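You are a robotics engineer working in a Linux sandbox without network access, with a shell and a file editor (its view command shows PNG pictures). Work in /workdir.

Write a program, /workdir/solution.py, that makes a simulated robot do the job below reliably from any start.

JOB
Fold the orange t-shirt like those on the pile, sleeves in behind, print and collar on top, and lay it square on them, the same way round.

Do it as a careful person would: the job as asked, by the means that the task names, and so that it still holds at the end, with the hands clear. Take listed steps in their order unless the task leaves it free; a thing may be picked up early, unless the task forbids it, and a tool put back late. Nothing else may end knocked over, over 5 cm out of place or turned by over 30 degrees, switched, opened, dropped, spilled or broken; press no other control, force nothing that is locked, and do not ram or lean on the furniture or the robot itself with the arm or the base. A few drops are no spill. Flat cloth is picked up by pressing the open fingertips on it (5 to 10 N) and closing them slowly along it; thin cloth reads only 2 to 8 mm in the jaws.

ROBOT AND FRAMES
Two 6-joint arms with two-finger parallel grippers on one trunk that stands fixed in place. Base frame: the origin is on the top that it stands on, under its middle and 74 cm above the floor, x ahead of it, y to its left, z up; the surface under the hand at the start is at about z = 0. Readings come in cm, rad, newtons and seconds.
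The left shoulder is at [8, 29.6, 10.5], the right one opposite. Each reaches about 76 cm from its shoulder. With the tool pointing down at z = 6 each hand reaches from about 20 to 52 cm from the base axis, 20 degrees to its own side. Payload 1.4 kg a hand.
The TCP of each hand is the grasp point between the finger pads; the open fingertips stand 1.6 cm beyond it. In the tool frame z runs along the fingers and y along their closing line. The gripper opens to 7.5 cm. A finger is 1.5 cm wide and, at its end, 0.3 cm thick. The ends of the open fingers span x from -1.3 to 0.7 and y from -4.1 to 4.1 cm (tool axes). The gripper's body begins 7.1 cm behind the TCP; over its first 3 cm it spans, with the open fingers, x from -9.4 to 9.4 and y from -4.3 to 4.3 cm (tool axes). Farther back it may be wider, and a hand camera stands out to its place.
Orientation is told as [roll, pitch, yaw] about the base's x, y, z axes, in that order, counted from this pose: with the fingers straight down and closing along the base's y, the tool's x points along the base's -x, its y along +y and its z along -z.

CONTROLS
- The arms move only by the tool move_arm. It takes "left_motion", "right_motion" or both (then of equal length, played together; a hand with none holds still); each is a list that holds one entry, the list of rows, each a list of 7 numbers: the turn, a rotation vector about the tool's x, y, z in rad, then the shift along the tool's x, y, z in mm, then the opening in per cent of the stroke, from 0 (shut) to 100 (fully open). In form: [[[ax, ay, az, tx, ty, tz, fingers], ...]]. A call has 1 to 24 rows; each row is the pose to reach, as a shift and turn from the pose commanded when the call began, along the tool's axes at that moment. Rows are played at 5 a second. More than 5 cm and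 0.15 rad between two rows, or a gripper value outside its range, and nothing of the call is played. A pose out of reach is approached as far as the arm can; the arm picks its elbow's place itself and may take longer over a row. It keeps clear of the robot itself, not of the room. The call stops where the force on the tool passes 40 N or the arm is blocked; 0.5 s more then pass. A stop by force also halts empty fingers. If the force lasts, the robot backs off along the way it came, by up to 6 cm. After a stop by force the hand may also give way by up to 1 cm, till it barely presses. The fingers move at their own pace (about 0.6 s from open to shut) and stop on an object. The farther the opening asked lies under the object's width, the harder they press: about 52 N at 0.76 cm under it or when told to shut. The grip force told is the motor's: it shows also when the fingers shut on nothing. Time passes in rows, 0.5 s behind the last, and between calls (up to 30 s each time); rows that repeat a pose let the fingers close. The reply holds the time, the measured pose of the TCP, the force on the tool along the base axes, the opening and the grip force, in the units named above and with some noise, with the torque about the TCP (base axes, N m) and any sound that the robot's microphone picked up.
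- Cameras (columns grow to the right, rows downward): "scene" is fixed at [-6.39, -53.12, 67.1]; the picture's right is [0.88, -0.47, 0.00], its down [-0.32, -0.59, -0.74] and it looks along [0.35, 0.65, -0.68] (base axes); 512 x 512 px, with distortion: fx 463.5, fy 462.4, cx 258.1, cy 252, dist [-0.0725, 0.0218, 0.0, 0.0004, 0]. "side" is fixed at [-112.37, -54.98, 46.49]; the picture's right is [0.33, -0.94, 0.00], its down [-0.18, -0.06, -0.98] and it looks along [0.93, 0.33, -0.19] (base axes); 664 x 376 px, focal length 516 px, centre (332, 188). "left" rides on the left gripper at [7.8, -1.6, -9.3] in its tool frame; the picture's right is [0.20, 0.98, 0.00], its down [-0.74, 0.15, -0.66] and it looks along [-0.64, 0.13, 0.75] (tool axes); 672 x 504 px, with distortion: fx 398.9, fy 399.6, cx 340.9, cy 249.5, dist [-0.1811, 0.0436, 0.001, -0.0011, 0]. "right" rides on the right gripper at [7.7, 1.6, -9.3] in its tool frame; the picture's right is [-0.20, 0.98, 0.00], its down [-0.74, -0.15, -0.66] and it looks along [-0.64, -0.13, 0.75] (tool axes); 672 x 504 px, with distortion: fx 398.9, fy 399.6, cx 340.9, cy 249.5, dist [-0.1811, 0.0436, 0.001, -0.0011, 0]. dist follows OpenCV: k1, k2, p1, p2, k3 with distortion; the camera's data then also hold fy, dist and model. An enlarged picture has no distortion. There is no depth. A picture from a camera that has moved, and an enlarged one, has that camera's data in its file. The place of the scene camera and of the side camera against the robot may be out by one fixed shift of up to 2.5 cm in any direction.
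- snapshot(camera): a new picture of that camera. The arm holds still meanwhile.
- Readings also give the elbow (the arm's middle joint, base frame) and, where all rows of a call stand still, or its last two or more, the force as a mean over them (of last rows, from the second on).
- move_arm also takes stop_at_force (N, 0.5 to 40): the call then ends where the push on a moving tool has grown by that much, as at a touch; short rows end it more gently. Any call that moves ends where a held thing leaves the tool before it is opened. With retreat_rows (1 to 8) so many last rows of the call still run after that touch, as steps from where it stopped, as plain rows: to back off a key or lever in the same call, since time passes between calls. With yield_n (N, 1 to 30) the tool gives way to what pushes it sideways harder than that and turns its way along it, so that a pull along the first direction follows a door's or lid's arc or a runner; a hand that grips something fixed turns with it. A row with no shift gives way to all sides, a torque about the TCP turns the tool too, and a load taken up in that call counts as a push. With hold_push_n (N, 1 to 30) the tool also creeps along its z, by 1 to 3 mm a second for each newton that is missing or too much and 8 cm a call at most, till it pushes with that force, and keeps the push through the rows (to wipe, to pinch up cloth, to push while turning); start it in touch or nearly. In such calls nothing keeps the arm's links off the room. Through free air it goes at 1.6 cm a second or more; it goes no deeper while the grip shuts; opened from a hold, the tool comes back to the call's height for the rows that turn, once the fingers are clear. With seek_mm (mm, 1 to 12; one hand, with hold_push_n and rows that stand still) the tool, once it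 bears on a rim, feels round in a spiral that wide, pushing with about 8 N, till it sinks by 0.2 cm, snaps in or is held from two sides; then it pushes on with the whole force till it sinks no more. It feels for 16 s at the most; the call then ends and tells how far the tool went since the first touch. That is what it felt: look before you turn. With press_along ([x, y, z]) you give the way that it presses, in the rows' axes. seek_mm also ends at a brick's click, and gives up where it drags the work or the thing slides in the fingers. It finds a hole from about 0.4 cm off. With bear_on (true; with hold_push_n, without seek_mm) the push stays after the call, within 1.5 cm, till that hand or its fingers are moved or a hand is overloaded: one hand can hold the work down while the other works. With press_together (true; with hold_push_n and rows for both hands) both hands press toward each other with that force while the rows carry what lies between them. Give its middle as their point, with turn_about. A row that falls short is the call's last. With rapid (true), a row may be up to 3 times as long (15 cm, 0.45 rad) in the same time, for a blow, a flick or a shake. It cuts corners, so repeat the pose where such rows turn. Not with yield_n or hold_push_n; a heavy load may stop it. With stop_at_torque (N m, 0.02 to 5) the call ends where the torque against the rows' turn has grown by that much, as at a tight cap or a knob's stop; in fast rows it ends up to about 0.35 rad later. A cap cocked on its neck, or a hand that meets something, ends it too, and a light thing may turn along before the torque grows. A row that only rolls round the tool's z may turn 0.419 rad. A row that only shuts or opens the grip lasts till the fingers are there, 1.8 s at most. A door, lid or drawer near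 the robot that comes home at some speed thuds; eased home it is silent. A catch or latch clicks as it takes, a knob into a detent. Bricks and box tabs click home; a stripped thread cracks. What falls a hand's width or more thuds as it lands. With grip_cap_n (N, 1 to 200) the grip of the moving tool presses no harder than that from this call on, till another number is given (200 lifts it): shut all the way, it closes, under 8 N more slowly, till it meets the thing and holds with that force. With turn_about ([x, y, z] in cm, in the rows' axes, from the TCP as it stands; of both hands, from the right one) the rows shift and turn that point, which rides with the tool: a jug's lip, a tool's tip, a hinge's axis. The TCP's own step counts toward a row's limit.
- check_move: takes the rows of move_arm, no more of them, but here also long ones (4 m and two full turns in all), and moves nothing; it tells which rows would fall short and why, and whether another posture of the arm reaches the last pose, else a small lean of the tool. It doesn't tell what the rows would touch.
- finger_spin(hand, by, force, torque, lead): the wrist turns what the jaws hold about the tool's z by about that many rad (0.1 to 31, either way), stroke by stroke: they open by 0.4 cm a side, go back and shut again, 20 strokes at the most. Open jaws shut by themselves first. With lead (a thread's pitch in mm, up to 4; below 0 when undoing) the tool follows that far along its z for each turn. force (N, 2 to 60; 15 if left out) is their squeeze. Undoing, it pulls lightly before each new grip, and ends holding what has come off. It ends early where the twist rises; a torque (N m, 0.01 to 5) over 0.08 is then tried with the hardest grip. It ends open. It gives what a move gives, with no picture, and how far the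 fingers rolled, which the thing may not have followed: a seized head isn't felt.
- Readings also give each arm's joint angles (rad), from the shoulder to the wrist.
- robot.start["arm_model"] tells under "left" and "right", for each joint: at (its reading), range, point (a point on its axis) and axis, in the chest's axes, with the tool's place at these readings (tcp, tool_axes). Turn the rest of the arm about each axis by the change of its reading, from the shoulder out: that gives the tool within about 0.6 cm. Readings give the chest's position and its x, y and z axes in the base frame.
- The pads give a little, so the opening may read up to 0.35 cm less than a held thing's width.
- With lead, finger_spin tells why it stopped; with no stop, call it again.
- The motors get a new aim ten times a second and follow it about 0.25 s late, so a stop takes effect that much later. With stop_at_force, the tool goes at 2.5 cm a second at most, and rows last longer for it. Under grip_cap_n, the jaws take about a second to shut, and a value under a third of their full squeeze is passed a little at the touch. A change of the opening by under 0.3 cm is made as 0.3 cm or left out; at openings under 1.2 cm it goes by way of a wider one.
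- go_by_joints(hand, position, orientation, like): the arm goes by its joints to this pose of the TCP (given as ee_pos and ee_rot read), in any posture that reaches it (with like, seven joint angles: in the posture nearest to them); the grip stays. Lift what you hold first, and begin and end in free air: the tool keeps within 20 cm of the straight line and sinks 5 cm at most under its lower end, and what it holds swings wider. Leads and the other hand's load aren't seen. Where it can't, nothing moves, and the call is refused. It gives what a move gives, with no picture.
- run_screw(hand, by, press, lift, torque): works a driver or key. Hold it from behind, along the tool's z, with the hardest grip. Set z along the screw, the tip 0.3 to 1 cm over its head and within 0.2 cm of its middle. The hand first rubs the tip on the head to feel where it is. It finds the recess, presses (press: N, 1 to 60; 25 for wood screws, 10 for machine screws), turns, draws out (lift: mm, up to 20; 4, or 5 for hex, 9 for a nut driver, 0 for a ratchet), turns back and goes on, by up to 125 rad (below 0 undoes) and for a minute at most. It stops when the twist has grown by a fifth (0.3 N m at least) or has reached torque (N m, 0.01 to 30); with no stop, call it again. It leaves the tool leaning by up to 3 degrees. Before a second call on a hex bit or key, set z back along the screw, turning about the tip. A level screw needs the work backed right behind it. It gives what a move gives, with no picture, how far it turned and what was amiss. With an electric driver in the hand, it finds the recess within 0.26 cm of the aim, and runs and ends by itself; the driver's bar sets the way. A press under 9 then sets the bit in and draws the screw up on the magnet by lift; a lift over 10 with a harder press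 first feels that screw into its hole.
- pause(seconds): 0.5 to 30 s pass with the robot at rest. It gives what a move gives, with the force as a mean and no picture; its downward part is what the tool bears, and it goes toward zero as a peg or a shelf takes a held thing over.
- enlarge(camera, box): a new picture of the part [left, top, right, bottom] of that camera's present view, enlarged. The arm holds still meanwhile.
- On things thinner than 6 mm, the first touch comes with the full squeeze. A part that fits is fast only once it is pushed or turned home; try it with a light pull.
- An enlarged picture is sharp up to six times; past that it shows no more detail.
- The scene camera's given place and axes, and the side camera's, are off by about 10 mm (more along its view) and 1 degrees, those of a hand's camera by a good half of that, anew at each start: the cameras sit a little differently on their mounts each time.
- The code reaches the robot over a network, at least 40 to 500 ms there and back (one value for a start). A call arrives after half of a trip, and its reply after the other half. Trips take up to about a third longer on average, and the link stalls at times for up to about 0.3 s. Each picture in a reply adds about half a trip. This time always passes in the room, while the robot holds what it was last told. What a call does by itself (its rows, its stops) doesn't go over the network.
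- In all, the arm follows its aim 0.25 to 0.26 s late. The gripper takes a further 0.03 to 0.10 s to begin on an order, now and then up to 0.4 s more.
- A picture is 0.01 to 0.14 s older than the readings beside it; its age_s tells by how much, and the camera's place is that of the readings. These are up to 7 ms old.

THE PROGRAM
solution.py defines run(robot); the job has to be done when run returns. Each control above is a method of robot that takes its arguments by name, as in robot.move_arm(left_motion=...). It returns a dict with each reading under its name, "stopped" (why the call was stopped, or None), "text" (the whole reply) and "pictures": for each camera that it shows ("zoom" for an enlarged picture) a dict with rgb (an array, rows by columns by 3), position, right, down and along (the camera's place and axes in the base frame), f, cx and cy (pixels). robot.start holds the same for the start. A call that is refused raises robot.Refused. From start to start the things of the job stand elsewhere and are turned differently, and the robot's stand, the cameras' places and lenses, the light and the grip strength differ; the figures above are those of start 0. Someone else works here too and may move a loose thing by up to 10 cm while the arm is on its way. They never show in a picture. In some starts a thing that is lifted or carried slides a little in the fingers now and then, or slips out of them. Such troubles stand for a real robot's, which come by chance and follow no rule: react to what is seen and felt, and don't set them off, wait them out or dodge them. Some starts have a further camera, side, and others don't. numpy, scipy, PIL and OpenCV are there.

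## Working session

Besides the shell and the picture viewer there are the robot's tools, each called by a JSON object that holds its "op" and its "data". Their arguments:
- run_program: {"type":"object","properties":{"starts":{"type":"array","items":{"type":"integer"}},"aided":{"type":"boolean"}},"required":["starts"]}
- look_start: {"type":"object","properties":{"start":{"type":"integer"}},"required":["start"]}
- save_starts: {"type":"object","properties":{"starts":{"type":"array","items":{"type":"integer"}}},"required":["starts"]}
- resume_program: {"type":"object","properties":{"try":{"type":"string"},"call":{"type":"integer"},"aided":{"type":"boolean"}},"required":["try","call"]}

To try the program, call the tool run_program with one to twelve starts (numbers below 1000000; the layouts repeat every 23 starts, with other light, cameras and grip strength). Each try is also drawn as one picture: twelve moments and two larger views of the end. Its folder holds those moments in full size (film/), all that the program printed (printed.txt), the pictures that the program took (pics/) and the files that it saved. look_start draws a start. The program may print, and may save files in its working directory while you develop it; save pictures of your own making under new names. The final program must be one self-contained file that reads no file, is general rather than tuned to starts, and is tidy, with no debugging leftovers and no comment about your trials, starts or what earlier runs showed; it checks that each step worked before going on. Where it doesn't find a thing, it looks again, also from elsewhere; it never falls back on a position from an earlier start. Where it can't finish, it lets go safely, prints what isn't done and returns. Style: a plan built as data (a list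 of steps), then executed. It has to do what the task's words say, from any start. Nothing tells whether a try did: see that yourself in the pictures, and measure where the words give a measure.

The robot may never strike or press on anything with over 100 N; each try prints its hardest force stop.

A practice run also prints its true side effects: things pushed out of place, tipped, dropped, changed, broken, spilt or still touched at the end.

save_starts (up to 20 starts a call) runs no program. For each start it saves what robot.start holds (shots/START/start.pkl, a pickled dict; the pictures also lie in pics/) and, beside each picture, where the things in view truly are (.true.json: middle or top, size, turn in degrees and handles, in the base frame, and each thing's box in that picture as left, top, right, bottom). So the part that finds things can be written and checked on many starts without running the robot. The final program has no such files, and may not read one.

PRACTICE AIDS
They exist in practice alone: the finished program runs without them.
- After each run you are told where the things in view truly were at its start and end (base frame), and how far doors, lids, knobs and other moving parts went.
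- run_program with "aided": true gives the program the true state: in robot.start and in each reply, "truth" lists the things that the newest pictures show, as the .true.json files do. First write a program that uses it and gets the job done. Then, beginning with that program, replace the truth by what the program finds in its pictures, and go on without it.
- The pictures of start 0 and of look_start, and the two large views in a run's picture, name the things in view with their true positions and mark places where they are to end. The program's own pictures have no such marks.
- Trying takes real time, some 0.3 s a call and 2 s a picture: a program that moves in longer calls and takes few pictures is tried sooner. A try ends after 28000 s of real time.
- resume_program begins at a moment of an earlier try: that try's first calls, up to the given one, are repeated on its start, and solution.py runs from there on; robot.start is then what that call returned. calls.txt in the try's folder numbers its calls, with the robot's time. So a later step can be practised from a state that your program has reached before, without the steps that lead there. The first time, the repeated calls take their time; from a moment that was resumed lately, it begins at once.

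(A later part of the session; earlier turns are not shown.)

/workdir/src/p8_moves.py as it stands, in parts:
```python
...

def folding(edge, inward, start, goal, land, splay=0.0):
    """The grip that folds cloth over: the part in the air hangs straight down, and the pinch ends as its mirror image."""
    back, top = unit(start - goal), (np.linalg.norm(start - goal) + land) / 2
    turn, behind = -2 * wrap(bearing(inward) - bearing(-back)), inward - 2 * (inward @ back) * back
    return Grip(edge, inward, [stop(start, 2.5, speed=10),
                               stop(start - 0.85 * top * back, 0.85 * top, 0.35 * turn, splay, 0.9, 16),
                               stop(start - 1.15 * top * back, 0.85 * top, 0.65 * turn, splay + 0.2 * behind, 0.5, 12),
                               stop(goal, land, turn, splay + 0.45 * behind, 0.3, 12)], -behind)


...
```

```bash
cd /workdir && sed -i 's/def folding(edge, inward, start, goal, land, splay=0.0)/def folding(edge, inward, start, goal, land, splay=np.zeros(2))/' src/p8_moves.py && ./build.sh src/dev2.py && export OMP_NUM_THREADS=1 && cat dry4.py && nproc && (time (python3 dry4.py 0 0 3 5 6 9 11 14 > /tmp/a.txt 2>&1 & python3 dry4.py 0 22 2 10 13 1 21 12 > /tmp/b.txt 2>&1; wait)); cat /tmp/a.txt /tmp/b.txt
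```

```text
# planning-only chain from the work place on:  dry4.py seed layouts...
from maps import *
import lib,sys,time,st
np.set_printoptions(precision=1, suppress=True)
W=20.2; rng=np.random.default_rng(int(sys.argv[1])); ims=[]
def noisy(P,s=1.0):
    c=P.on_table([0,15]); a=P.collar+s*0.05*rng.normal(); return Placement(c+s*1.2*rng.normal(size=2)-15*heading(a),a,P.sense)
SH=[np.minimum(PATTERN,[W/2,99]),np.clip(PATTERN,[-W/2,-9],[W/2,99]),CORNERS*[W,22.8]]
Job.find_pile_again=lambda *a:None
for k in map(int,sys.argv[2:]):
    t=time.process_time(); job=Job.__new__(Job); job.room=room=room_of(k); job.random=rng; job.width=W; out='L%d'%k; shapes=[]
    places=sorted(((*p,h) for h in (HANDS,HANDS[::-1]) for p in placements(lambda s:spread_cost(room,s,W,h),rng)),key=lambda p:p[0])
    P=noisy(places[0][1]); n=0
    for _ in range(9):
        poly=P.on_table(SH[n]); job.shirt=s=st.from_mask(inside(poly,st.G.points),np.zeros(st.G.points.shape[:2],bool),st.G); s.emblem=lambda:P.on_table([0,7]); shapes.append((poly,[(200,0,0),(0,140,0),(0,0,255)][n]))
        job.form=[lambda:as_half_open(s,W),lambda:as_strip(s,P,W),lambda:as_packet(s,P,np.array([W,22.8]))][n]()
        if not job.form: out+=' noform'; break
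        for options,cov,known in PLAN[n+1].propose(job):
            m=possible(room,options)
            if m: break
        else: out+=' STUCK'; break
        slid=list(known)==['shape']; miss=max(abs(Rotation.from_matrix(m.route.wishes[-1,i].T@pose_of(h,m.route.ways[h][-1])[1]).as_rotvec()[2]) for i,h in enumerate(m.grips))
        if slid: G=known['shape']; out+=' slide(%.0f,%.0f)'%(np.linalg.norm(G.on_table([0,15])-P.on_table([0,15])),np.degrees(wrap(G.collar-P.collar))); P=noisy(G,.4); continue
        out+=' %s%.1f/%.0f'%('FHD'[n],m.cost,np.degrees(miss)); n+=1
        if n==2: P=noisy(folded(P),.4)
        if n==3: out+=' short %.1f'%np.linalg.norm(landing(room.pile,job.form.size).origin-square_on(room.pile,job.form.size).origin); break
    print(out,'cpu%.0f'%(time.process_time()-t),flush=True); cv2.imwrite('/tmp/map%02d.png'%k,mapimg(room,shapes,'L%d'%k,0.38))
1
L0 F0.2/4 slide(19,-112) H1.4/13 D1.2/7 short 0.0 cpu7
L3 F1.5/1 slide(4,3) H2.5/24 slide(10,-127) D1.5/4 short 0.0 cpu11
L5 F0.5/11 slide(28,-84) H1.5/8 D2.0/1 short 0.0 cpu8
L6 F0.3/3 slide(21,-114) H1.5/13 D2.4/3 short 5.5 cpu6
L9 F0.2/3 slide(15,-108) slide(5,-10) H1.8/8 D1.7/5 short 10.1 cpu7
L11 slide(1,5) F1.1/5 slide(8,1) H2.0/23 slide(11,97) D0.5/2 short 0.0 cpu13
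L14 F0.3/7 slide(30,-88) H1.7/7 D1.7/2 short 0.0 cpu8
L22 F0.5/15 slide(13,-129) H1.7/19 slide(1,6) D2.2/4 short 0.0 cpu8
L2 F0.3/6 slide(13,-54) H1.6/17 D1.2/13 short 2.6 cpu6
L10 F0.3/1 H2.1/10 slide(12,-44) D0.4/1 short 0.0 cpu7
L13 F0.5/5 slide(16,-67) H1.5/17 D0.8/1 short 0.0 cpu6
L1 F0.2/2 slide(27,-65) H1.7/8 slide(5,-29) D2.1/12 short 0.0 cpu18
L21 F0.2/2 slide(26,-65) H2.0/6 STUCK cpu24
L12 F0.3/2 slide(26,-62) H1.4/8 slide(9,-32) D2.1/16 short 0.0 cpu24
real	1m40.882s
user	2m33.132s
sys	0m4.588s
```

```bash
cd /workdir && cat src/p6_shape.py src/p5_eyes.py
```

```text
# ---------------------------------------------------------------- the shirt's shape
# Points of the shirt are given as (out from its middle line, up from its hem).

HEM_CORNER, ARMPIT, CUFF_END, SLEEVE_END, NECK = np.array(
    [[16.5, 0.0], [16.5, 28.3], [20.6, 27.2], [26.6, 36.0], [5.5, 47.0]])
HALF_PATTERN = np.array([[0.0, 0.0], HEM_CORNER, ARMPIT, CUFF_END, SLEEVE_END, [15.5, 42.6], NECK, [0.0, 46.2]])
LENGTH = NECK[1]
PACKET_HOLD = LENGTH / 2 - 5.5


def mirrored(points):
    return np.array(points, float) * [-1, 1]


def box(width, low, high):
    """Points all over a rectangle that lies along the middle line."""
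    return np.array([[out, up] for out in np.linspace(-width / 2, width / 2, 2 + int(width / 9))
                     for up in np.linspace(low, high, 2 + int((high - low) / 4))])


def along_edges(corners):
    """Points a cm apart along an open polygon, and its outward normals there."""
    points, normals = [], []
    for start, end in zip(corners, corners[1:]):
        count = round(np.linalg.norm(end - start))
        points += [start + (end - start) * (step + 0.5) / count for step in range(count)]
        normals += [unit(end - start)[::-1] * [1, -1]] * count
    return np.array(points), np.array(normals)


PATTERN, PATTERN_NORMALS = (np.concatenate([half, half[::-1] * [-1, 1]]) for half in along_edges(HALF_PATTERN))


class Placement:
    """Where the shirt's own axes lie on the table; `sense` tells on which side "out" is."""

    def __init__(self, origin, collar, sense):
        self.origin, self.collar, self.sense = np.asarray(origin, float), collar, sense
        self.axes = np.stack([heading(collar - sense * np.pi / 2), heading(collar)], -2)

    def on_table(self, points):
        points = np.asarray(points, float)
        return (self.origin[..., None, :] if points.ndim > 1 else self.origin) + points @ self.axes

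    def on_shirt(self, points):
        return (points[..., :2] - self.origin) @ self.axes.T


def agreement(shirt, placement, chosen, tolerance):
    """How well the chosen points of the pattern lie on the shirt's rim: up to 1, and under 0 off the cloth."""
    grid = shirt.grid
    cells = np.clip(np.rint((placement.on_table(PATTERN[chosen]) - grid.corner) / grid.cell), 0, len(shirt.depth) - 1)
    cells = tuple(np.moveaxis(cells.astype(int), -1, 0))
    facing = (shirt.outward[cells] * (PATTERN_NORMALS[chosen] @ placement.axes)).sum(-1)
    depth = shirt.depth[cells]
    return np.exp(-0.5 * (depth / tolerance) ** 2) * np.maximum(facing, 0) ** 3 - np.clip(-0.4 - depth / 5, 0, 1)


def fit_pattern(shirt, weights, tolerance=1.3):
    """The placements in which the weighted part of the pattern fits the rim, as (score, placement)."""
    chosen = weights > 0
    pivot, random = np.average(PATTERN, 0, weights), np.random.default_rng(0)

    def placed(poses):
        turned = Placement(np.zeros(2), poses[..., 2], poses[..., 3]).on_table(pivot)
        return Placement(poses[..., :2] - turned, poses[..., 2], poses[..., 3])

    def score(poses, tolerance):
        return agreement(shirt, placed(poses), chosen, tolerance) @ weights[chosen] / weights.sum()

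    rim = shirt.rim[::int(1.3 / shirt.grid.cell)]
    poses = np.concatenate([np.c_[rim + Placement((0, 0), collar, sense).on_table(pivot - anchor),
                                  np.tile([collar, sense], (len(rim), 1))]
                            for anchor in (HEM_CORNER, ARMPIT) for sense in (1, -1)
                            for collar in np.radians(np.arange(-180, 180, 6))])
    poses, fits = poses[np.argsort(-score(poses, 2.0))[:400]], []
    while len(poses) and len(fits) < 6:
        best = poses[0]
        poses = poses[(np.linalg.norm(poses[:, :2] - best[:2], axis=1) + 20 * np.abs(wrap(poses[:, 2] - best[2])) > 8)
                      | (poses[:, 3] != best[3])]
        for spread in np.geomspace(1.2, 0.08, 9):
            tries = best + spread * random.normal(size=(100, 4)) * [1, 1, 0.06, 0] * (np.arange(100) > 0)[:, None]
            best = tries[score(tries, tolerance).argmax()]
        fits.append((score(best, tolerance), placed(best)))
    return sorted(fits, key=lambda fit: -fit[0])


CORNERS = np.array([[-0.5, 0.0], [0.5, 0.0], [0.5, 1.0], [-0.5, 1.0]])
FREE_WEIGHTS = 1.0 * (PATTERN[:, 0] > -7.5)
HEMLESS_WEIGHTS = FREE_WEIGHTS * (PATTERN[:, 1] > 1.0)
SLEEVELESS_WEIGHTS = FREE_WEIGHTS * (PATTERN[:, 0] < 16.6) * np.where(PATTERN[:, 1] > 30.0, 1.5, 1.0)


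def side_ends(shirt, side):
    """The hem corner and the sleeve's end of the side at positive "out"."""
    return [shirt.tip(side.on_table(corner), way @ side.axes)
            for corner, way in ((HEM_CORNER, [1.0, -1.0]), (SLEEVE_END, [1.0, 0.2]))]


def open_sides(shirt):
    """The placements whose side at positive "out" lies open from the hem to the neck, as (score, placement)."""
    fits = [(score - 0.02 * max(np.linalg.norm(side.on_shirt(side_ends(shirt, side)[0]) - HEM_CORNER) - 3.0, 0), side)
            for weights in (HEMLESS_WEIGHTS, SLEEVELESS_WEIGHTS) for score, side in fit_pattern(shirt, weights)[:3]]
    sides = []
    for score, side in sorted(fits, key=lambda fit: -fit[0]):
        if score > 0.58 and all(side.sense != other.sense and abs(wrap(side.collar - other.collar)) < 0.6 for _, other in sides):
            sides.append((score, side))
    return sides


class Form:
    """A stage of the folding as it was measured: its axes, its size and the points to take it by."""

    def __init__(self, shape, size, handles):
        self.shape, self.size, self.handles = shape, size, handles


def as_half_open(shirt, width):
    """The shirt if it lies flat on its face with one side folded in; its size is the fold's "out" at both ends."""
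    score, side = fit_pattern(shirt, 0.25 * FREE_WEIGHTS + SLEEVELESS_WEIGHTS)[0]
    ends = side_ends(shirt, side)
    shape = Placement(side.origin, side.collar, -side.sense)
    out, up = shape.on_shirt(shirt.rim).T
    on_fold = (out > 3) & (up > 4) & (up < 39)
    if score < 0.76 or on_fold.sum() < 20 or shirt.print_area > 2.5:
        return None
    if (np.linalg.norm(side.on_shirt(np.array(ends)) - [HEM_CORNER, SLEEVE_END], axis=1) > [2.5, 7.0]).any():
        return None
    line = np.polyfit(up[on_fold], out[on_fold], 1)
    folds = np.polyval(line, [HEM_CORNER[1], SLEEVE_END[1]])
    if np.abs(out - np.polyval(line, up))[on_fold].max() > 1.5 or np.abs(folds - width / 2).max() > 2.2:
        return None
    return Form(shape, folds, ends)


def as_rectangle(shirt, like, size, tolerance):
    """The placement and the size of the shirt if it is a rectangle of about some size."""
    shape, seen = shirt.rectangle(like)
    beyond = np.abs(shape.on_shirt(shirt.rim) - [0, seen[1] / 2]) - seen / 2
    if (np.abs(seen - size) > tolerance).any() or shirt.area < 0.86 * seen.prod() or beyond.max() > 2.2:
        return None, None
    return shape, seen


def as_strip(shirt, like, width):
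    """The shirt if both its sides are folded in, to be taken by its shoulders."""
    shape, size = as_rectangle(shirt, like, [width, LENGTH - 0.7], [2.5, 2.5])
    if not shape or shirt.print_area > 6.0:
        return None
    return Form(shape, size, [shirt.tip(shape.on_table([sign * size[0] / 2, size[1] - 2.0]), [0.75 * sign, 0.65] @ shape.axes)
                              for sign in (-1, 1)])


def as_packet(shirt, like, size):
    """The shirt if it is folded up with its print on top, to be taken at both sides near its collar."""
    shape, size = as_rectangle(shirt, like, size, [3.0, 3.0])
    emblem = shirt.emblem()
    if not shape or emblem is None or (np.abs(shape.on_shirt(emblem) - [0, 0.3 * size[1]]) > [2.5, 4.0]).any():
        return None
    return Form(shape, size, [shirt.nearest(shape.on_table([sign * (size[0] / 2 + 1.0), PACKET_HOLD])) for sign in (1, -1)])


def as_stacked(stack, pile, packet, emblem):
    """The packet, known by its size and its emblem's place, if the outline of the pile shows it lying there.

    Its handles are its corners."""
    seen, rim = stack.emblem(), stack.rim[::4]
    if seen is None:
        return None

    def misfits(pose):
        top = Pile(pose[:2], pose[2], packet, pile.top)
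        return np.r_[np.minimum(top.distance(rim), pile.distance(rim)) * 0.25,
                     pose[:2] + emblem @ top.axes - seen, 4.0 * (pose[2] - pile.collar)]

    fit = optimize.least_squares(misfits, [*(seen - emblem @ pile.axes), pile.collar], loss="soft_l1", f_scale=0.4)
    if np.abs(fit.fun[:-3]).max() > 0.25 * 3.5 or np.linalg.norm(fit.fun[-3:-1]) > 3.0:
        return None
    shape = Placement(fit.x[:2] - packet[1] / 2 * heading(fit.x[2]), fit.x[2], -1)
    return Form(shape, packet, shape.on_table(CORNERS * packet))


def cloth_map(views, grid, height, pile=None):
    """How surely each cell is cloth (0 to 1), leaving out a pile, and which cells any of the views shows."""
    cloth, seen = np.zeros((2,) + grid.points.shape[:2])
    for view in views:
        weight = view.steepness(grid) * (view.from_above(shrunk(view.clear, 2), grid, height) > 0.99)
        share = view.from_above(view.cloth, grid, height)
        if pile:
            passing = grid.points + (view.place[:2] - grid.points) * (pile.top - height) / (view.place[2] - height)
            beside = pile.distance(grid.points) > 1.2
            weight, share = weight * ~(beside & (share > 0.5) & (pile.distance(passing) < 1.2)), share * beside
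        cloth += weight * share
        seen += weight
    return cloth / np.maximum(seen, 1e-9), seen > 0.03


def fit_rectangle(points, about):
    """The middle, the bearing (near a given one), and the width and length of a rectangle full of points."""
    angles = about + np.radians(np.arange(-45, 45, 0.5))
    axes = heading(np.stack([angles - np.pi / 2, angles], 1))
    low, high = np.percentile(axes @ points[::1 + len(points) // 4000].T, [2, 98], axis=-1)
    best = (high - low).prod(1).argmin()
    return (low + high)[best] / 2 @ axes[best], angles[best], (high - low)[best] / 0.96


class Pile:
    """The folded shirts: their middle, the bearing of their collars, their size and height."""

    def __init__(self, centre, collar, size, top):
        self.centre, self.collar, self.size, self.top = centre, collar, size, top
        self.axes = heading(np.array([collar - np.pi / 2, collar]))

    def distance(self, points):
        beyond = np.abs((points - self.centre) @ self.axes.T) - self.size / 2
        return np.linalg.norm(np.maximum(beyond, 0), axis=-1) + np.minimum(beyond.max(-1), 0)


def find_pile(views, grid, top=4.0, other=None):
    """The rectangle of cloth that bears the round print, which lies toward its folded end."""
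    cloth, seen = cloth_map(views, grid, top - 1.0, other)
    solid = ndimage.binary_fill_holes(shrunk(grown(cloth > 0.5, 1.5 / grid.cell), 1.5 / grid.cell))
    for core in blobs(shrunk(solid, 6 / grid.cell), 20 / grid.cell ** 2):
        mask = solid & grown(core, 8 / grid.cell)
        centre, angle, size = fit_rectangle(grid.points[mask], 0.0)
        white = shrunk(mask, 0.8 / grid.cell) & seen & (cloth < 0.5)
        emblems = blobs(white, 25 / grid.cell ** 2)
        if mask.sum() * grid.cell ** 2 < 0.88 * size.prod() or not emblems or seen[grown(mask, 1 / grid.cell) & ~mask].mean() < 0.85:
            continue
        turns = angle + np.arange(4) * np.pi / 2
        quarter = (heading(turns) @ (grid.points[white].mean(0) - centre)).argmin()
        return Pile(centre, wrap(turns[quarter]), size[::-1] if quarter % 2 else size,
                    print_height(views, grid.points[emblems[0]].mean(0), top))
    return None


def print_height(views, middle, guess):
    """The height at which the views agree best on the print around a point."""
    grid, heights, scores = Grid(middle, 6, 0.3), guess + np.arange(-3, 6, 0.2), []
    views = [view for view in views if view.from_above(view.clear, grid, guess).mean() > 0.97]
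    if len(views) < 2 or np.ptp([unit(view.place - at_height(middle, guess)) for view in views], axis=0).max() < 0.25:
        return guess
    for height in heights:
        scores.append(np.var([view.from_above(view.cloth, grid, height) for view in views], axis=0).mean())
    return heights[np.argmin(scores)]


class Outline:
    """The loose shirt as seen from above."""

    def __init__(self, views, grid, pile, height=0.4):
        self.views, self.grid, self.height = views, grid, height
        cloth, seen = cloth_map(views, grid, height, pile)
        nearest = ndimage.distance_transform_edt(~seen, return_indices=True)
        cloth = (cloth[tuple(nearest[1])] > 0.5) & (nearest[0] * grid.cell < 6)
        parts = blobs(ndimage.binary_fill_holes(grown(shrunk(cloth, 1), 1)), 150 / grid.cell ** 2)
        if not parts:
            raise Failure("the shirt is not to be seen")
        self.mask = parts[0]
        self.print = self.mask & seen & ~cloth
        self.print_area = self.print.sum() * grid.cell ** 2
        self.area, self.centre = self.mask.sum() * grid.cell ** 2, grid.points[self.mask].mean(0)
        self.depth = grid.cell * (ndimage.distance_transform_edt(self.mask)
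                                  - ndimage.distance_transform_edt(~self.mask))
        self.outward = -unit(np.stack(np.gradient(ndimage.gaussian_filter(self.depth, 0.6 / grid.cell)), -1) + 1e-9)
        rim = max(cv2.findContours(self.mask.astype(np.uint8), cv2.RETR_EXTERNAL, cv2.CHAIN_APPROX_NONE)[0], key=len)
        self.rim = grid.points[rim[:, 0, 1], rim[:, 0, 0]]
        self.unseen = self.rim[~shrunk(seen, 2)[rim[:, 0, 1], rim[:, 0, 0]]]

    def nearest(self, point):
        return self.rim[np.linalg.norm(self.rim - point, axis=1).argmin()]

    def tip(self, near, way):
        """The point of the rim near a place that stands out farthest in a direction."""
        return self.rim[((self.rim - near) @ unit(way) - 0.06 * ((self.rim - near) ** 2).sum(1)).argmax()]

    def inward(self, point, radius=5.0):
        """The way from a point of the rim into the cloth."""
        points = self.grid.points[self.mask]
        distance = np.linalg.norm(points - point, axis=1)
        return unit(points[distance < distance.min() + radius].mean(0) - point)

    def emblem(self):
        """The middle of the round print on folded cloth, if it shows."""
        parts = blobs(shrunk(self.print, 1.0 / self.grid.cell), 12 / self.grid.cell ** 2)
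        if not parts:
            return None
        middle = self.grid.points[parts[0]].mean(0)
        grid = Grid(middle, 8.0, 0.2)
        cloth, _ = cloth_map(self.views, grid, print_height(self.views, middle, self.height + 1.5))
        white = ndimage.gaussian_filter((1 - cloth) * (self.grid.read(self.depth, grid.points) > 1.0), 2.0 / grid.cell)
        return grid.points[white > 0.9 * white.max()].mean(0)

    def corners(self):
        """The places where the rim stands out, as (angle by which it turns there, point), the sharpest first."""
        tips, corners = self.rim[(self.rim @ heading(np.radians(np.arange(0, 360, 3))).T).argmax(0)], []
        while len(tips):
            near = np.linalg.norm(tips[:, None] - tips, axis=-1) < 4.0
            group = near[near.sum(1).argmax()]
            corners.append((np.radians(3) * group.sum(), self.nearest(tips[group].mean(0))))
            tips = tips[~group]
        return corners

    def rectangle(self, like):
        """The placement and the size of the rectangle that the cloth fills, turned about like another."""
        centre, angle, size = fit_rectangle(self.grid.points[self.mask], like.collar)
        return Placement(centre - size[1] / 2 * heading(angle), angle, like.sense), size


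def ring(centre, radius):
    around = heading(np.arange(12) * np.pi / 6)
    return centre + radius * np.concatenate([around, 0.5 * around[::2]])


class Eyes:
    """Points the hands' cameras and takes pictures."""

    def __init__(self, robot, arms):
        self.robot, self.arms = robot, arms
        self.mount, self.stations = {}, {}
        self.mount_error = dict.fromkeys(HANDS, np.zeros(6))
        for hand in HANDS:
            view = View(robot.start["pictures"][hand], hand, None)
            position, axes = arms.read_pose(hand)
            self.mount[hand] = axes.T @ (view.place - position), axes.T @ view.frame
            joints = arms.random.uniform([-2.45, -0.7, 0.6, 0.0, -1.2, -1.95], [2.45, 1.0, 2.4, 1.44, 1.2, 1.95], (90000, 6))
            place, frame = self.camera_at(hand, joints)
            good = (SIDE[hand] * joints[:, 0] > -1.45) & (frame[:, 2, 2] < -0.6) & (pose_of(hand, joints)[0][:, 2] > 15)
            self.stations[hand] = joints[good], place[good], frame[good]

    def camera_at(self, hand, joints):
        position, axes = pose_of(hand, joints)
        error = self.mount_error[hand]
        return (position + axes @ (self.mount[hand][0] + error[:3]),
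                axes @ Rotation.from_rotvec(error[3:]).as_matrix() @ self.mount[hand][1])

    def take(self, cameras):
        """Views from cameras, once the arms have come to rest."""
        self.arms.reading = self.robot.pause(seconds=0.6)
        return [self.view_from(camera) for camera in cameras]

    def view_from(self, camera):
        joints = {hand: self.arms.measured_joints(hand) for hand in HANDS}
        view = View(self.robot.snapshot(camera=camera)["pictures"][camera], camera, joints)
        if camera in HANDS:
            axes = view.frame @ self.mount[camera][1].T
            joints[camera] = (joints_for(camera, view.place - axes @ self.mount[camera][0], axes)[0]
                              + self.arms.misread[camera])
            view.place, view.frame = self.camera_at(camera, joints[camera])
        own = {hand: len(HAND_BALLS) if hand == camera else 0 for hand in HANDS}
        view.sort_pixels(np.concatenate([balls_of(hand, joints[hand])[own[hand]:] for hand in HANDS] + [TRUNK_BALLS[:, :3]]),
                         np.concatenate([RADII[own[hand]:] + 1.0 for hand in HANDS] + [TRUNK_BALLS[:, 3]]))
        return view

    def correct(self, errors, views):
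        """Allow for the errors that were found, from now on and in views taken before."""
        for hand, error in errors.items():
            self.arms.misread[hand] = self.arms.misread[hand] + error[:6]
            self.arms.joints[hand] = self.arms.joints[hand] + error[:6]
            self.mount_error[hand] = self.mount_error[hand] + error[6:]
            for view in views:
                view.joints[hand] = view.joints[hand] + error[:6]
                if view.camera == hand:
                    view.place, view.frame = self.camera_at(hand, view.joints[hand])

    def viewpoints(self, hand, points, distance, weights=None, other=None):
        """Joint angles from which a camera sees points steeply and past the robot, the best first.

        With them come their costs and the points that are hidden from each."""
        joints, place, frame = self.stations[hand]
        points = at_height(points, 0.0)
        weights = np.ones(len(points)) if weights is None else weights
        toward = np.average(points, 0, weights) - place
        ray = unit(toward)
        cost = (4.0 * (1 + ray[:, 2]) + 2.0 * (np.linalg.norm(toward, axis=1) / distance - 1) ** 2
                + 0.05 * np.linalg.norm((joints - self.arms.joints[hand]) * TRAVEL_WEIGHTS, axis=1)
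                + 9.0 * ((ray * frame[:, :, 2]).sum(1) < 0.85))
        best = np.argsort(cost)[:1200]
        joints, place, frame, cost = joints[best], place[best], frame[best], cost[best]
        seen = (points - place[:, None]) @ frame
        seen = seen[..., :2] / np.maximum(seen[..., 2:], 1e-3)
        balls = balls_of(hand, joints)
        hidden = (inside(gripper_outline(hand), seen) | (np.abs(seen) > [0.88, 0.62]).any(-1)
                  | shaded(place, points, balls[:, -8:], RADII[-8:])
                  | shaded(place, points, TRUNK_BALLS[:, :3], TRUNK_BALLS[:, 3] - 1.5))
        if other is not None:
            others = balls_of(OTHER[hand], other)
            hidden |= shaded(place, points, others, RADII)
            cost += (np.maximum(5.0 - gap(balls, RADII, others, RADII), 0)
                     + 3.0 * shaded(self.camera_at(OTHER[hand], other)[0], points, balls, RADII).mean(1))
        cost += 3.0 * np.average(hidden, 1, weights) + self.arms.room.crowding(balls, 10.0, 2.5)
        order = np.argsort(cost)
        return joints[order], cost[order], hidden[order]

    def visit(self, hand, joints, points):
        """Take a picture from joint angles, with the other arm out of the way."""
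        parked = self.arms.parking(OTHER[hand], np.concatenate([balls_of(hand, joints), at_height(points, 15.0)]),
                                   np.concatenate([RADII, np.full(len(points), -4.0)]))
        self.arms.travel({hand: joints, OTHER[hand]: parked}, dict.fromkeys(HANDS, STROKE))
        return self.take([hand])[0]

    def look_around(self, hand, points, count, distance=38.0, variety=2.0):
        """Pictures of the same points from postures that differ from each other."""
        joints, cost, _ = self.viewpoints(hand, points, distance)
        chosen = [joints[0]]
        while len(chosen) < count + 4:
            apart = np.linalg.norm((joints[:, None] - chosen) * [1, 1.5, 1.5, 1, 1.5, 0.8], axis=-1).min(1)
            chosen.append(joints[(cost - np.minimum(apart, variety) + 9 * (apart == 0)).argmin()])
        views, chosen, spare = [], chosen[:count], chosen[count:]
        while chosen:
            chosen.sort(key=lambda posture: -np.linalg.norm(posture - self.arms.joints[hand]))
            try:
                views.append(self.visit(hand, chosen.pop(), points))
            except Failure:
                if not spare:
                    raise
                chosen.append(spare.pop(0))
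        return views

    def overlook(self, points):
        """Pictures from both hands that show points between them."""
        def plan(hand, chance):
            joints, cost, hidden = self.viewpoints(hand, points, 50.0)
            apart = np.linalg.norm(balls_of(hand, joints)[..., :2] - ARM_BASE[OTHER[hand]], axis=-1).min(1)
            first = (cost - 0.03 * apart + chance * self.arms.random.random(len(cost))).argmin()
            second, more, _ = self.viewpoints(OTHER[hand], points, 50.0, 0.15 + hidden[first], joints[first])
            return cost[first] + more[0], {hand: joints[first], OTHER[hand]: second[0]}

        for chance in (0.0, 3.0, 10.0):
            with contextlib.suppress(Failure):
                self.arms.travel(min((plan(hand, chance) for hand in HANDS), key=lambda plan: plan[0])[1],
                                 dict.fromkeys(HANDS, STROKE))
                return self.take(HANDS)
        raise Failure("the cameras cannot be brought over the table")

    def outline(self, expected, height=0.4):
        """Look at the shirt, expected around some points, till all its rim has been seen."""
        views = []
        for _ in range(3):
            views += self.overlook(expected[::1 + len(expected) // 40])
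            shirt = Outline(views, Grid((28, 0), 58, 0.25), self.arms.room.pile, height)
            if len(shirt.unseen) < 12:
                break
            expected = shirt.unseen[::len(shirt.unseen) // 10]
            expected = np.concatenate([expected + step for step in 3.0 * heading(np.arange(3) * 2.1)])
        return shirt


def shaded(place, points, balls, radii):
    """Which points lie behind balls, seen from a place; either may come as many at once."""
    rays, toward = unit(points - place[..., None, :]), balls - place[..., None, :]
    reach = np.sqrt(np.maximum((toward ** 2).sum(-1) - (radii + 1.5) ** 2, 1.0))
    return (rays @ np.swapaxes(toward, -1, -2) > reach[..., None, :]).any(-1)


def nearest_hand(point):
    return min(HANDS, key=lambda hand: np.linalg.norm(point - ARM_BASE[hand]))


def survey(arms, eyes):
    """Find the wall, the table's edges, the errors of the readings, the pile and the shirt."""
    room, grid = arms.room, Grid((15, -5), 75, 0.5)

    def measure_room(margin):
        walls, room.edges = find_table(views)
        room.walls = [(normal, offset - margin) for normal, offset in walls]

    def cloth_patches():
        cloth = cloth_map(views, grid, 3.0)[0] > 0.5
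        return [grid.points[part] for part in blobs(cloth & (room.clearance(grid.points) > 0), 40 / grid.cell ** 2)]

    views = eyes.take(("scene",) + HANDS)
    for roll in (-0.6, 0.6):
        arms.play({hand: [np.array([arms.joints[hand][0], -0.35, 1.6, 1.4, 0.0, roll])] for hand in HANDS})
        views += eyes.take(HANDS)
    measure_room(4.0)
    views += eyes.overlook(ring(np.array([20.0, 0.0]), 26.0))
    measure_room(4.0)
    patches = cloth_patches()
    if not patches:
        raise Failure("there is no shirt on the table")
    middle = min((patch.mean(0) for patch in patches), key=lambda point: np.linalg.norm(point - [15, 0]))
    for distance in (38.0, 44.0, 33.0):
        sample = [view for hand in HANDS for view in eyes.look_around(hand, ring(middle, 12.0), 7, distance)]
        errors, misfit = find_errors(sample)
        if misfit < 4.0:
            break
    else:
        raise Failure("the cameras' pictures do not agree")
    views = views[1:] + sample
    eyes.correct(errors, views)
    spots = [middle + [20, 0]] + [base + 30 * way for base in ARM_BASE.values() for way in heading(np.arange(8) * np.pi / 4)]
    while not room.pile:
        measure_room(0.0)
        cloth, seen = cloth_map(views, grid, 3.0)
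        wanted = (room.clearance(grid.points) > 3) * (~seen + 3.0 * (cloth > 0.5) * (np.linalg.norm(grid.points - middle, axis=-1) > 18))
        spots.sort(key=lambda spot: wanted[np.linalg.norm(grid.points - spot, axis=-1) < 18].sum())
        if not spots:
            raise Failure("there is no pile of folded shirts")
        spot = spots.pop()
        near = np.linalg.norm(grid.points - spot, axis=-1) < 25
        spot = np.average(grid.points[near], 0, wanted[near] + 1e-6)
        views += eyes.look_around(nearest_hand(spot), ring(spot, 18.0), 2, 46.0)
        room.pile = find_pile(views, grid)
    measure_room(0.0)
    return middle
```

```bash
cd /workdir && cat src/p1_body.py src/p2_motion.py
```

```text
"""Unfold a crumpled t-shirt, fold it like those on the pile and lay it on them."""
import collections
import contextlib
import copy
import itertools

import cv2
import numpy as np
from scipy import linalg, ndimage, optimize
from scipy.spatial.transform import Rotation

# ---------------------------------------------------------------- the robot's body
# Lengths are in cm, angles in rad. Joints: yaw, shoulder, elbow, wrist pitch, wrist yaw, roll.

HANDS = ("left", "right")
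OTHER = {"left": "right", "right": "left"}
SIDE = {"left": 1.0, "right": -1.0}
ARM_BASE = {hand: np.array([6.0, 30.0 * SIDE[hand]]) for hand in HANDS}
SHOULDER_OUT, SHOULDER_UP = 2.0, 10.5
UPPER_ARM, FOREARM, WRIST_LINK, FOREARM_BEND = 26.4, 25.22, 7.39, 0.2398
WRIST_IN_TOOL = np.array([-4.4, 0.0, -16.63])
JOINT_LOW = {"left": np.array([-3.019, -1.536, 0.035, -1.536, -1.45, -2.059]),
             "right": np.array([-2.583, -1.536, 0.035, -1.536, -1.45, -2.059])}
JOINT_HIGH = {"left": np.array([2.583, 2.059, 3.054, 1.536, 1.45, 2.059]),
              "right": np.array([3.019, 2.059, 3.054, 1.536, 1.45, 2.059])}
JOINT_STIFFNESS = np.array([80.0, 80.0, 80.0, 10.0, 10.0, 10.0])
JOINT_FRICTION = np.array([0.006, 0.008, 0.015, 0.014, 0.019, 0.022])
JOINT_DROOP = np.array([0.0, 0.006, -0.002, -0.003, 0.0, 0.0])
STROKE, FINGER_BEYOND = 7.5, 1.6
TOOL_DOWN = np.diag([-1.0, 1.0, -1.0])
UP = np.array([0.0, 0.0, 1.0])

# Balls that cover the hand: centre in the tool's axes, radius, share of the opening added to y.
HAND_BALLS = np.array([
    [-0.3, 0.3, 0.6, 1.0, 0.5], [-0.3, -0.3, 0.6, 1.0, -0.5],
    [-1.5, 1.0, -2.5, 1.8, 0.5], [-1.5, -1.0, -2.5, 1.8, -0.5],
    [-3.2, 1.3, -6.0, 2.6, 0.5], [-3.2, -1.3, -6.0, 2.6, -0.5],
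    [-4.4, 0.0, -9.5, 4.8, 0.0], [-4.4, 0.0, -13.0, 3.5, 0.0], [-4.4, 0.0, -16.6, 3.8, 0.0],
    [-8.0, 1.4, -7.0, 2.1, 0.5], [-8.0, -1.4, -7.0, 2.1, -0.5],
    [8.8, 0.0, -10.6, 3.4, 0.0], [3.0, 0.0, -11.3, 2.0, 0.0]])
WRIST_BALL = 8
# Balls that cover the wrist link, the forearm and the upper arm: centre in the link's axes, radius.
LINK_BALLS = [np.array([[-6.3, 0.0, 7.1, 4.1]]),
              np.array([[0.0, 0.0, 25.2, 5.1], [-1.5, 0.0, 19.6, 4.0], [-3.0, 0.0, 13.0, 4.1],
                        [-4.0, 3.5, 3.9, 5.1], [-4.0, -3.5, 3.9, 5.1]]),
              np.array([[0.5, 0.0, 25.7, 5.8], [0.0, 0.0, 18.5, 4.7], [0.0, 0.0, 9.0, 4.4], [0.0, 0.0, 0.0, 5.6]])]
RADII = np.concatenate([balls[:, 3] for balls in [HAND_BALLS] + LINK_BALLS] + [[6.0]])
TRUNK_BALLS = np.array([[0, 0, 2, 5.6], [0, 0, 7, 4.8]]
                       + [[-0.37 * (z - 8), 0, z, 2.8] for z in range(12, 60, 4)]
                       + [[-19, 0, 62, 4.0], [-15, 0, 70, 8.0]], float)
STAND_BALLS = np.concatenate([TRUNK_BALLS, [[6, y, 1, 4.2] for y in (-39, -21, 21, 39)]])


def unit(v):
    return v / np.linalg.norm(v, axis=-1, keepdims=True)


def heading(angle):
    return np.stack([np.cos(angle), np.sin(angle)], -1)


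def bearing(v):
    return np.arctan2(v[..., 1], v[..., 0])


def wrap(angle):
    return (angle + np.pi) % (2 * np.pi) - np.pi


def cross(first, second):
    return first[..., 0] * second[..., 1] - first[..., 1] * second[..., 0]


def soft_excess(value, width):
    return width * np.logaddexp(0, value / width)


def at_height(xy, z):
    xy = np.asarray(xy, float)[..., :2]
    return np.concatenate([xy, np.broadcast_to(z, xy.shape[:-1])[..., None]], -1)


def spin(axis, angle):
    """Rotation matrices about the x, y or z axis (0, 1, 2) for any array of angles."""
    angle = np.asarray(angle, float)
    i, j = (axis + 1) % 3, (axis + 2) % 3
    matrix = np.zeros(angle.shape + (3, 3))
    matrix[..., axis, axis] = 1.0
    matrix[..., i, i] = matrix[..., j, j] = np.cos(angle)
    matrix[..., j, i] = np.sin(angle)
    matrix[..., i, j] = -np.sin(angle)
    return matrix


def angle_between(first, second):
    return np.arccos(np.clip(((first * second).sum((-1, -2)) - 1) / 2, -1, 1))


def joints_for(hand, position, axes):
    """The joint angles for a tool pose, and how far they stay from their limits."""
    wrist = np.asarray(position, float) + axes @ WRIST_IN_TOOL
    out = wrist[..., :2] - ARM_BASE[hand]
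    yaw = bearing(out)
    local = spin(2, -yaw) @ axes
    pitch = np.arctan2(local[..., 0, 2], local[..., 2, 2]) % (2 * np.pi)
    swing = np.arcsin(np.clip(local[..., 1, 2], -1, 1))
    across = local[..., 0, :] * np.cos(pitch)[..., None] - local[..., 2, :] * np.sin(pitch)[..., None]
    roll = np.arctan2(-across[..., 1], across[..., 0])
    ahead = np.linalg.norm(out, axis=-1) - SHOULDER_OUT - WRIST_LINK * np.sin(pitch)
    above = wrist[..., 2] - SHOULDER_UP - WRIST_LINK * np.cos(pitch)
    stretch = (ahead ** 2 + above ** 2 - UPPER_ARM ** 2 - FOREARM ** 2) / (2 * UPPER_ARM * FOREARM)
    bend = np.arccos(np.clip(stretch, -1, 1))
    shoulder = np.arctan2(ahead, above) - np.arctan2(FOREARM * np.sin(bend),
                                                     UPPER_ARM + FOREARM * np.cos(bend))
    elbow = bend + FOREARM_BEND
    joints = np.stack([yaw, shoulder, elbow, pitch - shoulder - elbow, swing, roll], -1)
    slack = np.minimum(joints - JOINT_LOW[hand], JOINT_HIGH[hand] - joints).min(-1)
    return joints, np.minimum(slack, 0.96 - stretch)


def arm_points(hand, joints):
    """The shoulder, the elbow and both wrist joints."""
    outward = at_height(heading(joints[..., 0]), 0.0)

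    def along(pitch):
        return outward * np.sin(pitch)[..., None] + UP * np.cos(pitch)[..., None]

    pitches = np.cumsum(joints[..., 1:4], -1)
    shoulder = at_height(ARM_BASE[hand], SHOULDER_UP) + SHOULDER_OUT * outward
    elbow = shoulder + UPPER_ARM * along(pitches[..., 0])
    knuckle = elbow + FOREARM * along(pitches[..., 1] - FOREARM_BEND)
    return shoulder, elbow, knuckle, knuckle + WRIST_LINK * along(pitches[..., 2])


def pose_of(hand, joints):
    """The tool's position and axes for joint angles."""
    axes = (spin(2, joints[..., 0]) @ spin(1, joints[..., 1:4].sum(-1))
            @ spin(0, -joints[..., 4]) @ spin(2, joints[..., 5]))
    return arm_points(hand, joints)[3] - axes @ WRIST_IN_TOOL, axes


def tip_of(hand, joints):
    """The place between the fingertips, and the tool's axes."""
    position, axes = pose_of(hand, joints)
    return position + FINGER_BEYOND * axes[..., 2], axes


def balls_of(hand, joints, opening=STROKE):
    """The centres of the balls (see RADII) that cover the hand and the arm."""
    position, axes = pose_of(hand, joints)
    local = HAND_BALLS[:, :3] + np.outer(HAND_BALLS[:, 4] * opening, [0, 1, 0])
    balls = [position[..., None, :] + local @ np.swapaxes(axes, -1, -2)]
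    roots, yaw = arm_points(hand, joints), spin(2, joints[..., 0])
    for link, local in zip((2, 1, 0), LINK_BALLS):
        axes = yaw @ spin(1, joints[..., 1:link + 2].sum(-1))
        balls.append(roots[link][..., None, :] + local[:, :3] @ np.swapaxes(axes, -1, -2))
    return np.concatenate(balls + [0 * position[..., None, :] + at_height(ARM_BASE[hand], 3.0)], -2)


def gaps(balls, radii, others, other_radii):
    """How far each ball is from the nearest of some others."""
    square = ((balls ** 2).sum(-1)[..., :, None] + (others ** 2).sum(-1)[..., None, :]
              - 2 * balls @ np.swapaxes(others, -1, -2))
    return (np.sqrt(np.abs(square)) - other_radii).min(-1) - radii


def gap(balls, radii, others, other_radii):
    return gaps(balls, radii, others, other_radii).min(-1)


def push_offset(hand, joints, force):
    """How far the soft joints have to be commanded past their place to push with a force (N)."""
    steps = pose_of(hand, joints + 1e-4 * np.eye(6))[0] - pose_of(hand, joints)[0]
    return steps @ force / 1e-4 / 100 / JOINT_STIFFNESS


# ---------------------------------------------------------------- moving

class Failure(Exception):
    """A step did not work."""


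class Room:
    """What the arms have to keep clear of: the table, the wall and the pile."""

    def __init__(self):
        self.walls = []
        self.edges = []
        self.pile = None

    def wall_distance(self, points):
        distance = np.full(np.shape(points)[:-1], 99.0)
        for normal, offset in self.walls:
            distance = np.minimum(distance, offset - points[..., :2] @ normal)
        return distance

    def clearance(self, points):
        """How far points on the table are from the wall, the edges and what stands on it."""
        distances = [self.wall_distance(points), np.linalg.norm(points, axis=-1) - 5.5]
        distances += [offset + 2.0 - points @ normal for normal, offset in self.edges]
        distances += [np.linalg.norm(points - base, axis=-1) - 5.0 for base in ARM_BASE.values()]
        if self.pile:
            distances.append(self.pile.distance(points))
        return np.minimum.reduce(distances)

    def overlap(self, points):
        """The cost of cloth that lies on these points, for reaching near or into things."""
        excess = np.maximum(3.0 - self.clearance(points), 0) ** 2
        return 0.5 * excess.max(-1) + excess.mean(-1)

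    def strain(self, hand, points, heights=0.0):
        """The cost of points that lie outside a hand's easy reach; at no height, for a pinch."""
        out = points - ARM_BASE[hand]
        reach = np.linalg.norm(out, axis=-1)
        near, far = (np.interp(heights, [0, 1, 28, 50, 62], limits) for limits in ([18, 14, 20, 24, 26], [50, 70, 72, 66, 56]))
        share = np.clip(-out @ ARM_BASE[hand] / (reach ** 2 + 1), 0, 1)
        excesses = [near - reach, reach - far, 8 - self.wall_distance(points),
                    11 - np.linalg.norm(ARM_BASE[hand] + share[..., None] * out, axis=-1),
                    22 - np.linalg.norm(points - ARM_BASE[OTHER[hand]], axis=-1), 4 - points[..., 0] - 0.5 * np.abs(points[..., 1]),
                    6 - self.pile.distance(points) - 3 * np.array(heights)]
        excesses += [3 - offset + points @ normal - 3 * np.array(heights) for normal, offset in self.edges]
        return sum(soft_excess(excess, 1.5) ** 2 for excess in excesses) / 3

    def awkwardness(self, left, right, heights=0.0):
        """The strain on both hands, and how near the arms come to crossing, summed along two tracks."""
        apart = np.maximum(cross(unit(right - ARM_BASE["right"]), left - right),
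                           cross(unit(left - ARM_BASE["left"]), left - right))
        return (self.strain("left", left, heights) + self.strain("right", right, heights)
                + soft_excess(11 - apart, 1.5) ** 2 / 3).sum(-1)

    def leeway(self, balls, floor=-9.0):
        """By how many cm the parts of an arm could still come nearer to things."""
        hand, fingers = slice(0, len(HAND_BALLS)), 4
        heights = balls[..., 2] - RADII
        if self.pile:
            heights = heights - self.pile.top * np.clip(1.5 - self.pile.distance(balls[..., :2]) / RADII, 0, 1)
        outward = unit(balls[..., -2, :2] - balls[..., -1, :2])
        other_shoulder = balls[..., -1:, :] * [1, -1, 1] + np.outer([5.0, 13.0], UP)
        return np.concatenate([
            (self.wall_distance(balls) - RADII)[..., :-2] - 2.5,
            gaps(balls[..., :-3, :], RADII[:-3], STAND_BALLS[:, :3], STAND_BALLS[:, 3]) - 2.0,
            gaps(balls[..., :-6, :], RADII[:-6], other_shoulder, 7.5) - 2.5,
            gaps(balls[..., hand, :], RADII[hand], balls[..., -5:, :], RADII[-5:]) - 2.0,
            heights[..., fingers:-1] - 1.5, (heights[..., hand].min(-1) - floor)[..., None],
            ((balls[..., WRIST_BALL, :2] - balls[..., -1, :2]) * outward).sum(-1, keepdims=True) - 7.0], -1)

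    def crowding(self, balls, floor=-9.0, margin=0.0):
        """By how many cm an arm comes nearer to things than it should."""
        return np.maximum(margin - self.leeway(balls, floor).min(-1), 0)


def arms_crowding(balls, others, margin=0.0):
    return np.maximum(2.0 + margin - gap(balls, RADII, others, RADII), 0)


def passable(crowding, limit):
    """Whether a way is nowhere more crowded than a limit, or than its ends are."""
    return crowding.max() <= max(limit, crowding[0] + 0.3, min(crowding[-1], limit + 0.8) + 0.3)


TRAVEL_HEIGHT, TRAVEL_SPEED = 11.0, 28.0
TRAVEL_WEIGHTS = np.array([1.5, 1.2, 1.0, 0.8, 0.8, 0.7])
TRIM_GAIN = np.array([1.0, 1.1, 0.85, 0.6, 1.1, 1.0])
DRAWN_IN = np.array([-0.7, 1.9, 1.2, 0.0])
PARKINGS = np.array([[yaw, *bends, 0.0, 0.0] for yaw in np.arange(-2.2, 2.3, 0.2)
                     for bends in ((-0.3, 1.6, 1.3), (-0.7, 1.9, 1.3), (-0.6, 1.3, 1.2))])


class Arms:
    """Plans the arms' ways in joint angles and plays them as rows."""

    def __init__(self, robot, room):
        self.robot, self.room = robot, room
        self.reading = robot.start
        self.random = np.random.default_rng(0)
        self.command, self.joints, self.lead, self.bias = {}, {}, {}, {}
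        self.misread = dict.fromkeys(HANDS, np.zeros(6))
        self.opening = {hand: self.width(hand) if self.reading[hand + "_finger_force"] < 5 else 0.0
                        for hand in HANDS}
        for hand in HANDS:
            self.take_over(hand)

    def width(self, hand):
        return self.reading[hand + "_width"]

    def read_pose(self, hand):
        turn = Rotation.from_euler("xyz", self.reading[hand + "_ee_rot"]).as_matrix()
        return np.array(self.reading[hand + "_ee_pos"]), turn @ TOOL_DOWN

    def measured_joints(self, hand):
        return joints_for(hand, *self.read_pose(hand))[0] + self.misread[hand]

    def measured(self, hand):
        return tip_of(hand, self.measured_joints(hand))

    def pose(self, hand):
        return tip_of(hand, self.joints[hand])

    def balls(self, hand):
        return balls_of(hand, self.joints[hand], self.opening[hand])

    def take_over(self, hand):
        """Go on from the measured pose, as the robot does at the start and after a stop."""
        self.command[hand] = self.read_pose(hand)
        self.joints[hand] = self.measured_joints(hand)
        self.lead[hand], self.bias[hand] = np.zeros(6), np.zeros(6)

    def play(self, ways, speed=20.0, openings=None, rest=0, rows=1, **options):
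        """Go through lists of joint angles together, at one speed (cm/s) or at one for each leg."""
        openings = openings or {}
        legs = max([len(way) for way in ways.values()] + [1])
        ways = {hand: np.array([self.joints[hand]] + list(ways.get(hand, [self.joints[hand]] * legs)))
                for hand in HANDS if hand in ways or hand in openings}
        fine = np.linspace(0, legs, 12 * legs + 1)

        def between(way, places):
            return np.stack([np.interp(places, np.arange(legs + 1), angles) for angles in way.T], -1)

        effort, speed = np.full(len(fine) - 1, 1e-6), np.repeat(np.broadcast_to(speed, legs), 12)
        for hand, way in ways.items():
            positions, axes = pose_of(hand, between(way, fine))
            effort = np.maximum.reduce([effort,
                                        np.linalg.norm(np.diff(positions, axis=0), axis=1) * 5 / speed,
                                        angle_between(axes[1:], axes[:-1]) / np.clip(speed / 110, 0.1, 0.3)])
        clock = np.concatenate([[0], np.cumsum(effort)])
        count = max(int(np.ceil(clock[-1])), rows)
        places = np.interp(np.linspace(0, clock[-1], count + 1)[1:], clock, fine)
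        places = np.concatenate([places, [legs] * rest])
        shares = np.minimum(np.arange(1, count + rest + 1) / count, 1)
        self.send({hand: between(way, places) for hand, way in ways.items()},
                  {hand: self.opening[hand] + shares * (openings.get(hand, self.opening[hand])
                                                        - self.opening[hand]) for hand in ways}, **options)

    def send(self, joint_rows, opening_rows, **options):
        """Play rows of joint angles, each aimed ahead by what the joints' friction holds back."""
        for first in range(0, len(next(iter(joint_rows.values()))), 24):
            motions, rapid = {}, False
            for hand in joint_rows:
                origin, frame = self.command[hand]
                rows = []
                for joints, opening in zip(joint_rows[hand][first:first + 24],
                                           opening_rows[hand][first:first + 24]):
                    self.lead[hand] = np.clip(self.lead[hand] + 1.5 * (joints - self.joints[hand]),
                                              -JOINT_FRICTION, JOINT_FRICTION)
                    aim = np.clip(joints + self.lead[hand] + self.bias[hand] + JOINT_DROOP - self.misread[hand],
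                                  JOINT_LOW[hand] + 0.02, JOINT_HIGH[hand] - 0.02)
                    position, axes = pose_of(hand, aim)
                    rapid |= bool(np.linalg.norm(position - self.command[hand][0]) > 4.8
                                  or angle_between(axes, self.command[hand][1]) > 0.145)
                    self.joints[hand], self.opening[hand] = joints, float(opening)
                    self.command[hand] = position, axes
                    rows.append([*Rotation.from_matrix(frame.T @ axes).as_rotvec().tolist(),
                                 *(10 * frame.T @ (position - origin)).tolist(),
                                 float(np.clip(100 * opening / STROKE, 0, 100))])
                motions[hand + "_motion"] = [rows]
            self.reading = self.robot.move_arm(**motions, **options, **({"rapid": True} if rapid else {}))
            if self.reading["stopped"] or "out of reach" in self.reading["text"]:
                reason = self.reading["stopped"] or "a pose was out of reach"
                for hand in joint_rows:
                    self.settle(hand)
                raise Failure(reason)

    def settle(self, hand):
        """After a call that ended early, command the pose that the hand is in."""
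        self.take_over(hand)
        try:
            self.reading = self.robot.go_by_joints(hand=hand, position=list(self.reading[hand + "_ee_pos"]),
                                                   orientation=list(self.reading[hand + "_ee_rot"]))
        except self.robot.Refused:
            pass

    def trim(self, hands, tolerance=0.3):
        """Take out what the soft joints have stayed short of their aim."""
        hands = [hand for hand in hands
                 if np.linalg.norm(self.measured(hand)[0] - self.pose(hand)[0]) > tolerance]
        for hand in hands:
            error = np.clip(self.joints[hand] - self.measured_joints(hand), -0.08, 0.08)
            self.bias[hand] = self.bias[hand] + TRIM_GAIN * error
            self.lead[hand] = np.where(error * np.sign(self.lead[hand]) < -0.006,
                                       -0.4 * self.lead[hand], self.lead[hand])
        if hands:
            self.play({hand: [self.joints[hand]] for hand in hands})

    def curves(self, hand, start, goal, spread):
        """Smooth ways to joint angles that keep clear of the room, as (cost, way, balls), the best first."""
        share = np.linspace(0, 1, 33)[:, None]
        guides = np.tile(start + np.array([[1 / 3], [2 / 3]]) * (goal - start), (150, 1, 1))
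        guides[1::3, :, 1:5] += self.random.uniform(0.3, 1.5, (50, 1, 1)) * (DRAWN_IN - guides[1::3, :, 1:5])
        noise = self.random.normal(size=(150, 1, 6)) + 0.6 * self.random.normal(size=(150, 2, 6))
        guides += noise * np.linspace(0, spread, 150)[:, None, None]
        ways = ((1 - share) ** 3 * start + share ** 3 * goal
                + 3 * share * (1 - share) * ((1 - share) * guides[:, :1] + share * guides[:, 1:]))
        ways = np.clip(ways, np.minimum.reduce([JOINT_LOW[hand] + [0.1, 0.1, 0.5, 0.1, 0.1, 0.1], start, goal]),
                       np.maximum.reduce([JOINT_HIGH[hand] - 0.1, start, goal]))
        balls = balls_of(hand, ways)
        tips = balls[..., :2, :].mean(-2)
        low = np.minimum.reduce([end[2] - 2.0 + 0.7 * np.linalg.norm((tips - end)[..., :2], axis=-1)
                                 for end in tips[0, [0, -1]]])
        crowding = self.room.crowding(balls, np.minimum(TRAVEL_HEIGHT, low) - 2.0, 2.0)
        cost = np.linalg.norm(np.diff(ways, axis=1) * TRAVEL_WEIGHTS, axis=-1).sum(-1) + 0.3 * crowding.sum(-1)
        return [(cost[i], ways[i], balls[i]) for i in np.argsort(cost) if passable(crowding[i], 2.3)]

    def ways_between(self, starts, goals):
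        """Ways to joint angles for one or both arms at once that clear the room and each other, if there are any."""
        for spread in (0.7, 1.2, 1.8):
            choices = [self.curves(hand, starts[hand], goals[hand], spread)[:150 if len(goals) == 1 else 12]
                       if hand in goals else [(0.0, None, balls_of(hand, starts[hand]))] for hand in HANDS]
            pairs = [(left, right, arms_crowding(left[2], right[2], 2.0)) for left, right in itertools.product(*choices)]
            pairs = [pair for pair in pairs if passable(pair[2], 2.0)]
            if pairs:
                pair = min(pairs, key=lambda pair: pair[0][0] + pair[1][0] + 0.3 * pair[2].sum())
                return {hand: way[1][1:] for hand, way in zip(HANDS, pair) if hand in goals}
        return None

    def parking(self, hand, balls, radii):
        """A drawn-back posture that keeps away from balls that stand for the other arm's work."""
        balls, radii = balls.reshape(-1, 3), np.broadcast_to(radii, balls.shape[:-1]).ravel()
        postures = np.concatenate([PARKINGS, [self.joints[hand]]])
        turned_in = np.c_[np.full(len(postures), -0.6 * SIDE[hand]), postures[:, 1:]]
        swept = balls_of(hand, np.linspace(postures, turned_in, 9))
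        cost = (3.0 * self.room.crowding(swept, 10.0, 2.0).max(0) + 9.0 * (SIDE[hand] * postures[:, 0] < -1.5)
                + np.linalg.norm(np.maximum(11.0 - gaps(swept[0], RADII, balls, radii)[:, :-2], 0), axis=1)
                + np.linalg.norm((postures - self.joints[hand]) * TRAVEL_WEIGHTS, axis=1))
        return postures[cost.argmin()]

    def detours(self, goals):
        """Series of stages that lead to the goals: at once, one arm after the other, or by way of parking."""
        yield [goals]
        parked = {hand: {hand: self.parking(hand, balls_of(other, np.linspace(self.joints[other], goals[other], 5)), RADII)}
                  for hand, other in OTHER.items()}
        for count in range(3):
            for first, second in OTHER.items():
                for waiting in itertools.permutations((second, first)[:count]):
                    yield [parked[hand] for hand in waiting] + [{first: goals[first]}, {second: goals[second]}]

    def travel(self, goals, openings):
        """Move both arms to joint angles through free air."""
        for stages in self.detours(goals):
            starts, legs = dict(self.joints), []
            for stage in stages:
                legs.append(all(legs) and self.ways_between(starts, stage))
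                starts.update(stage)
            if all(legs):
                for leg in legs:
                    self.play(leg, TRAVEL_SPEED, {hand: openings[hand] for hand in leg if hand in openings})
                return
        raise Failure("there is no clear way for the arms")
```

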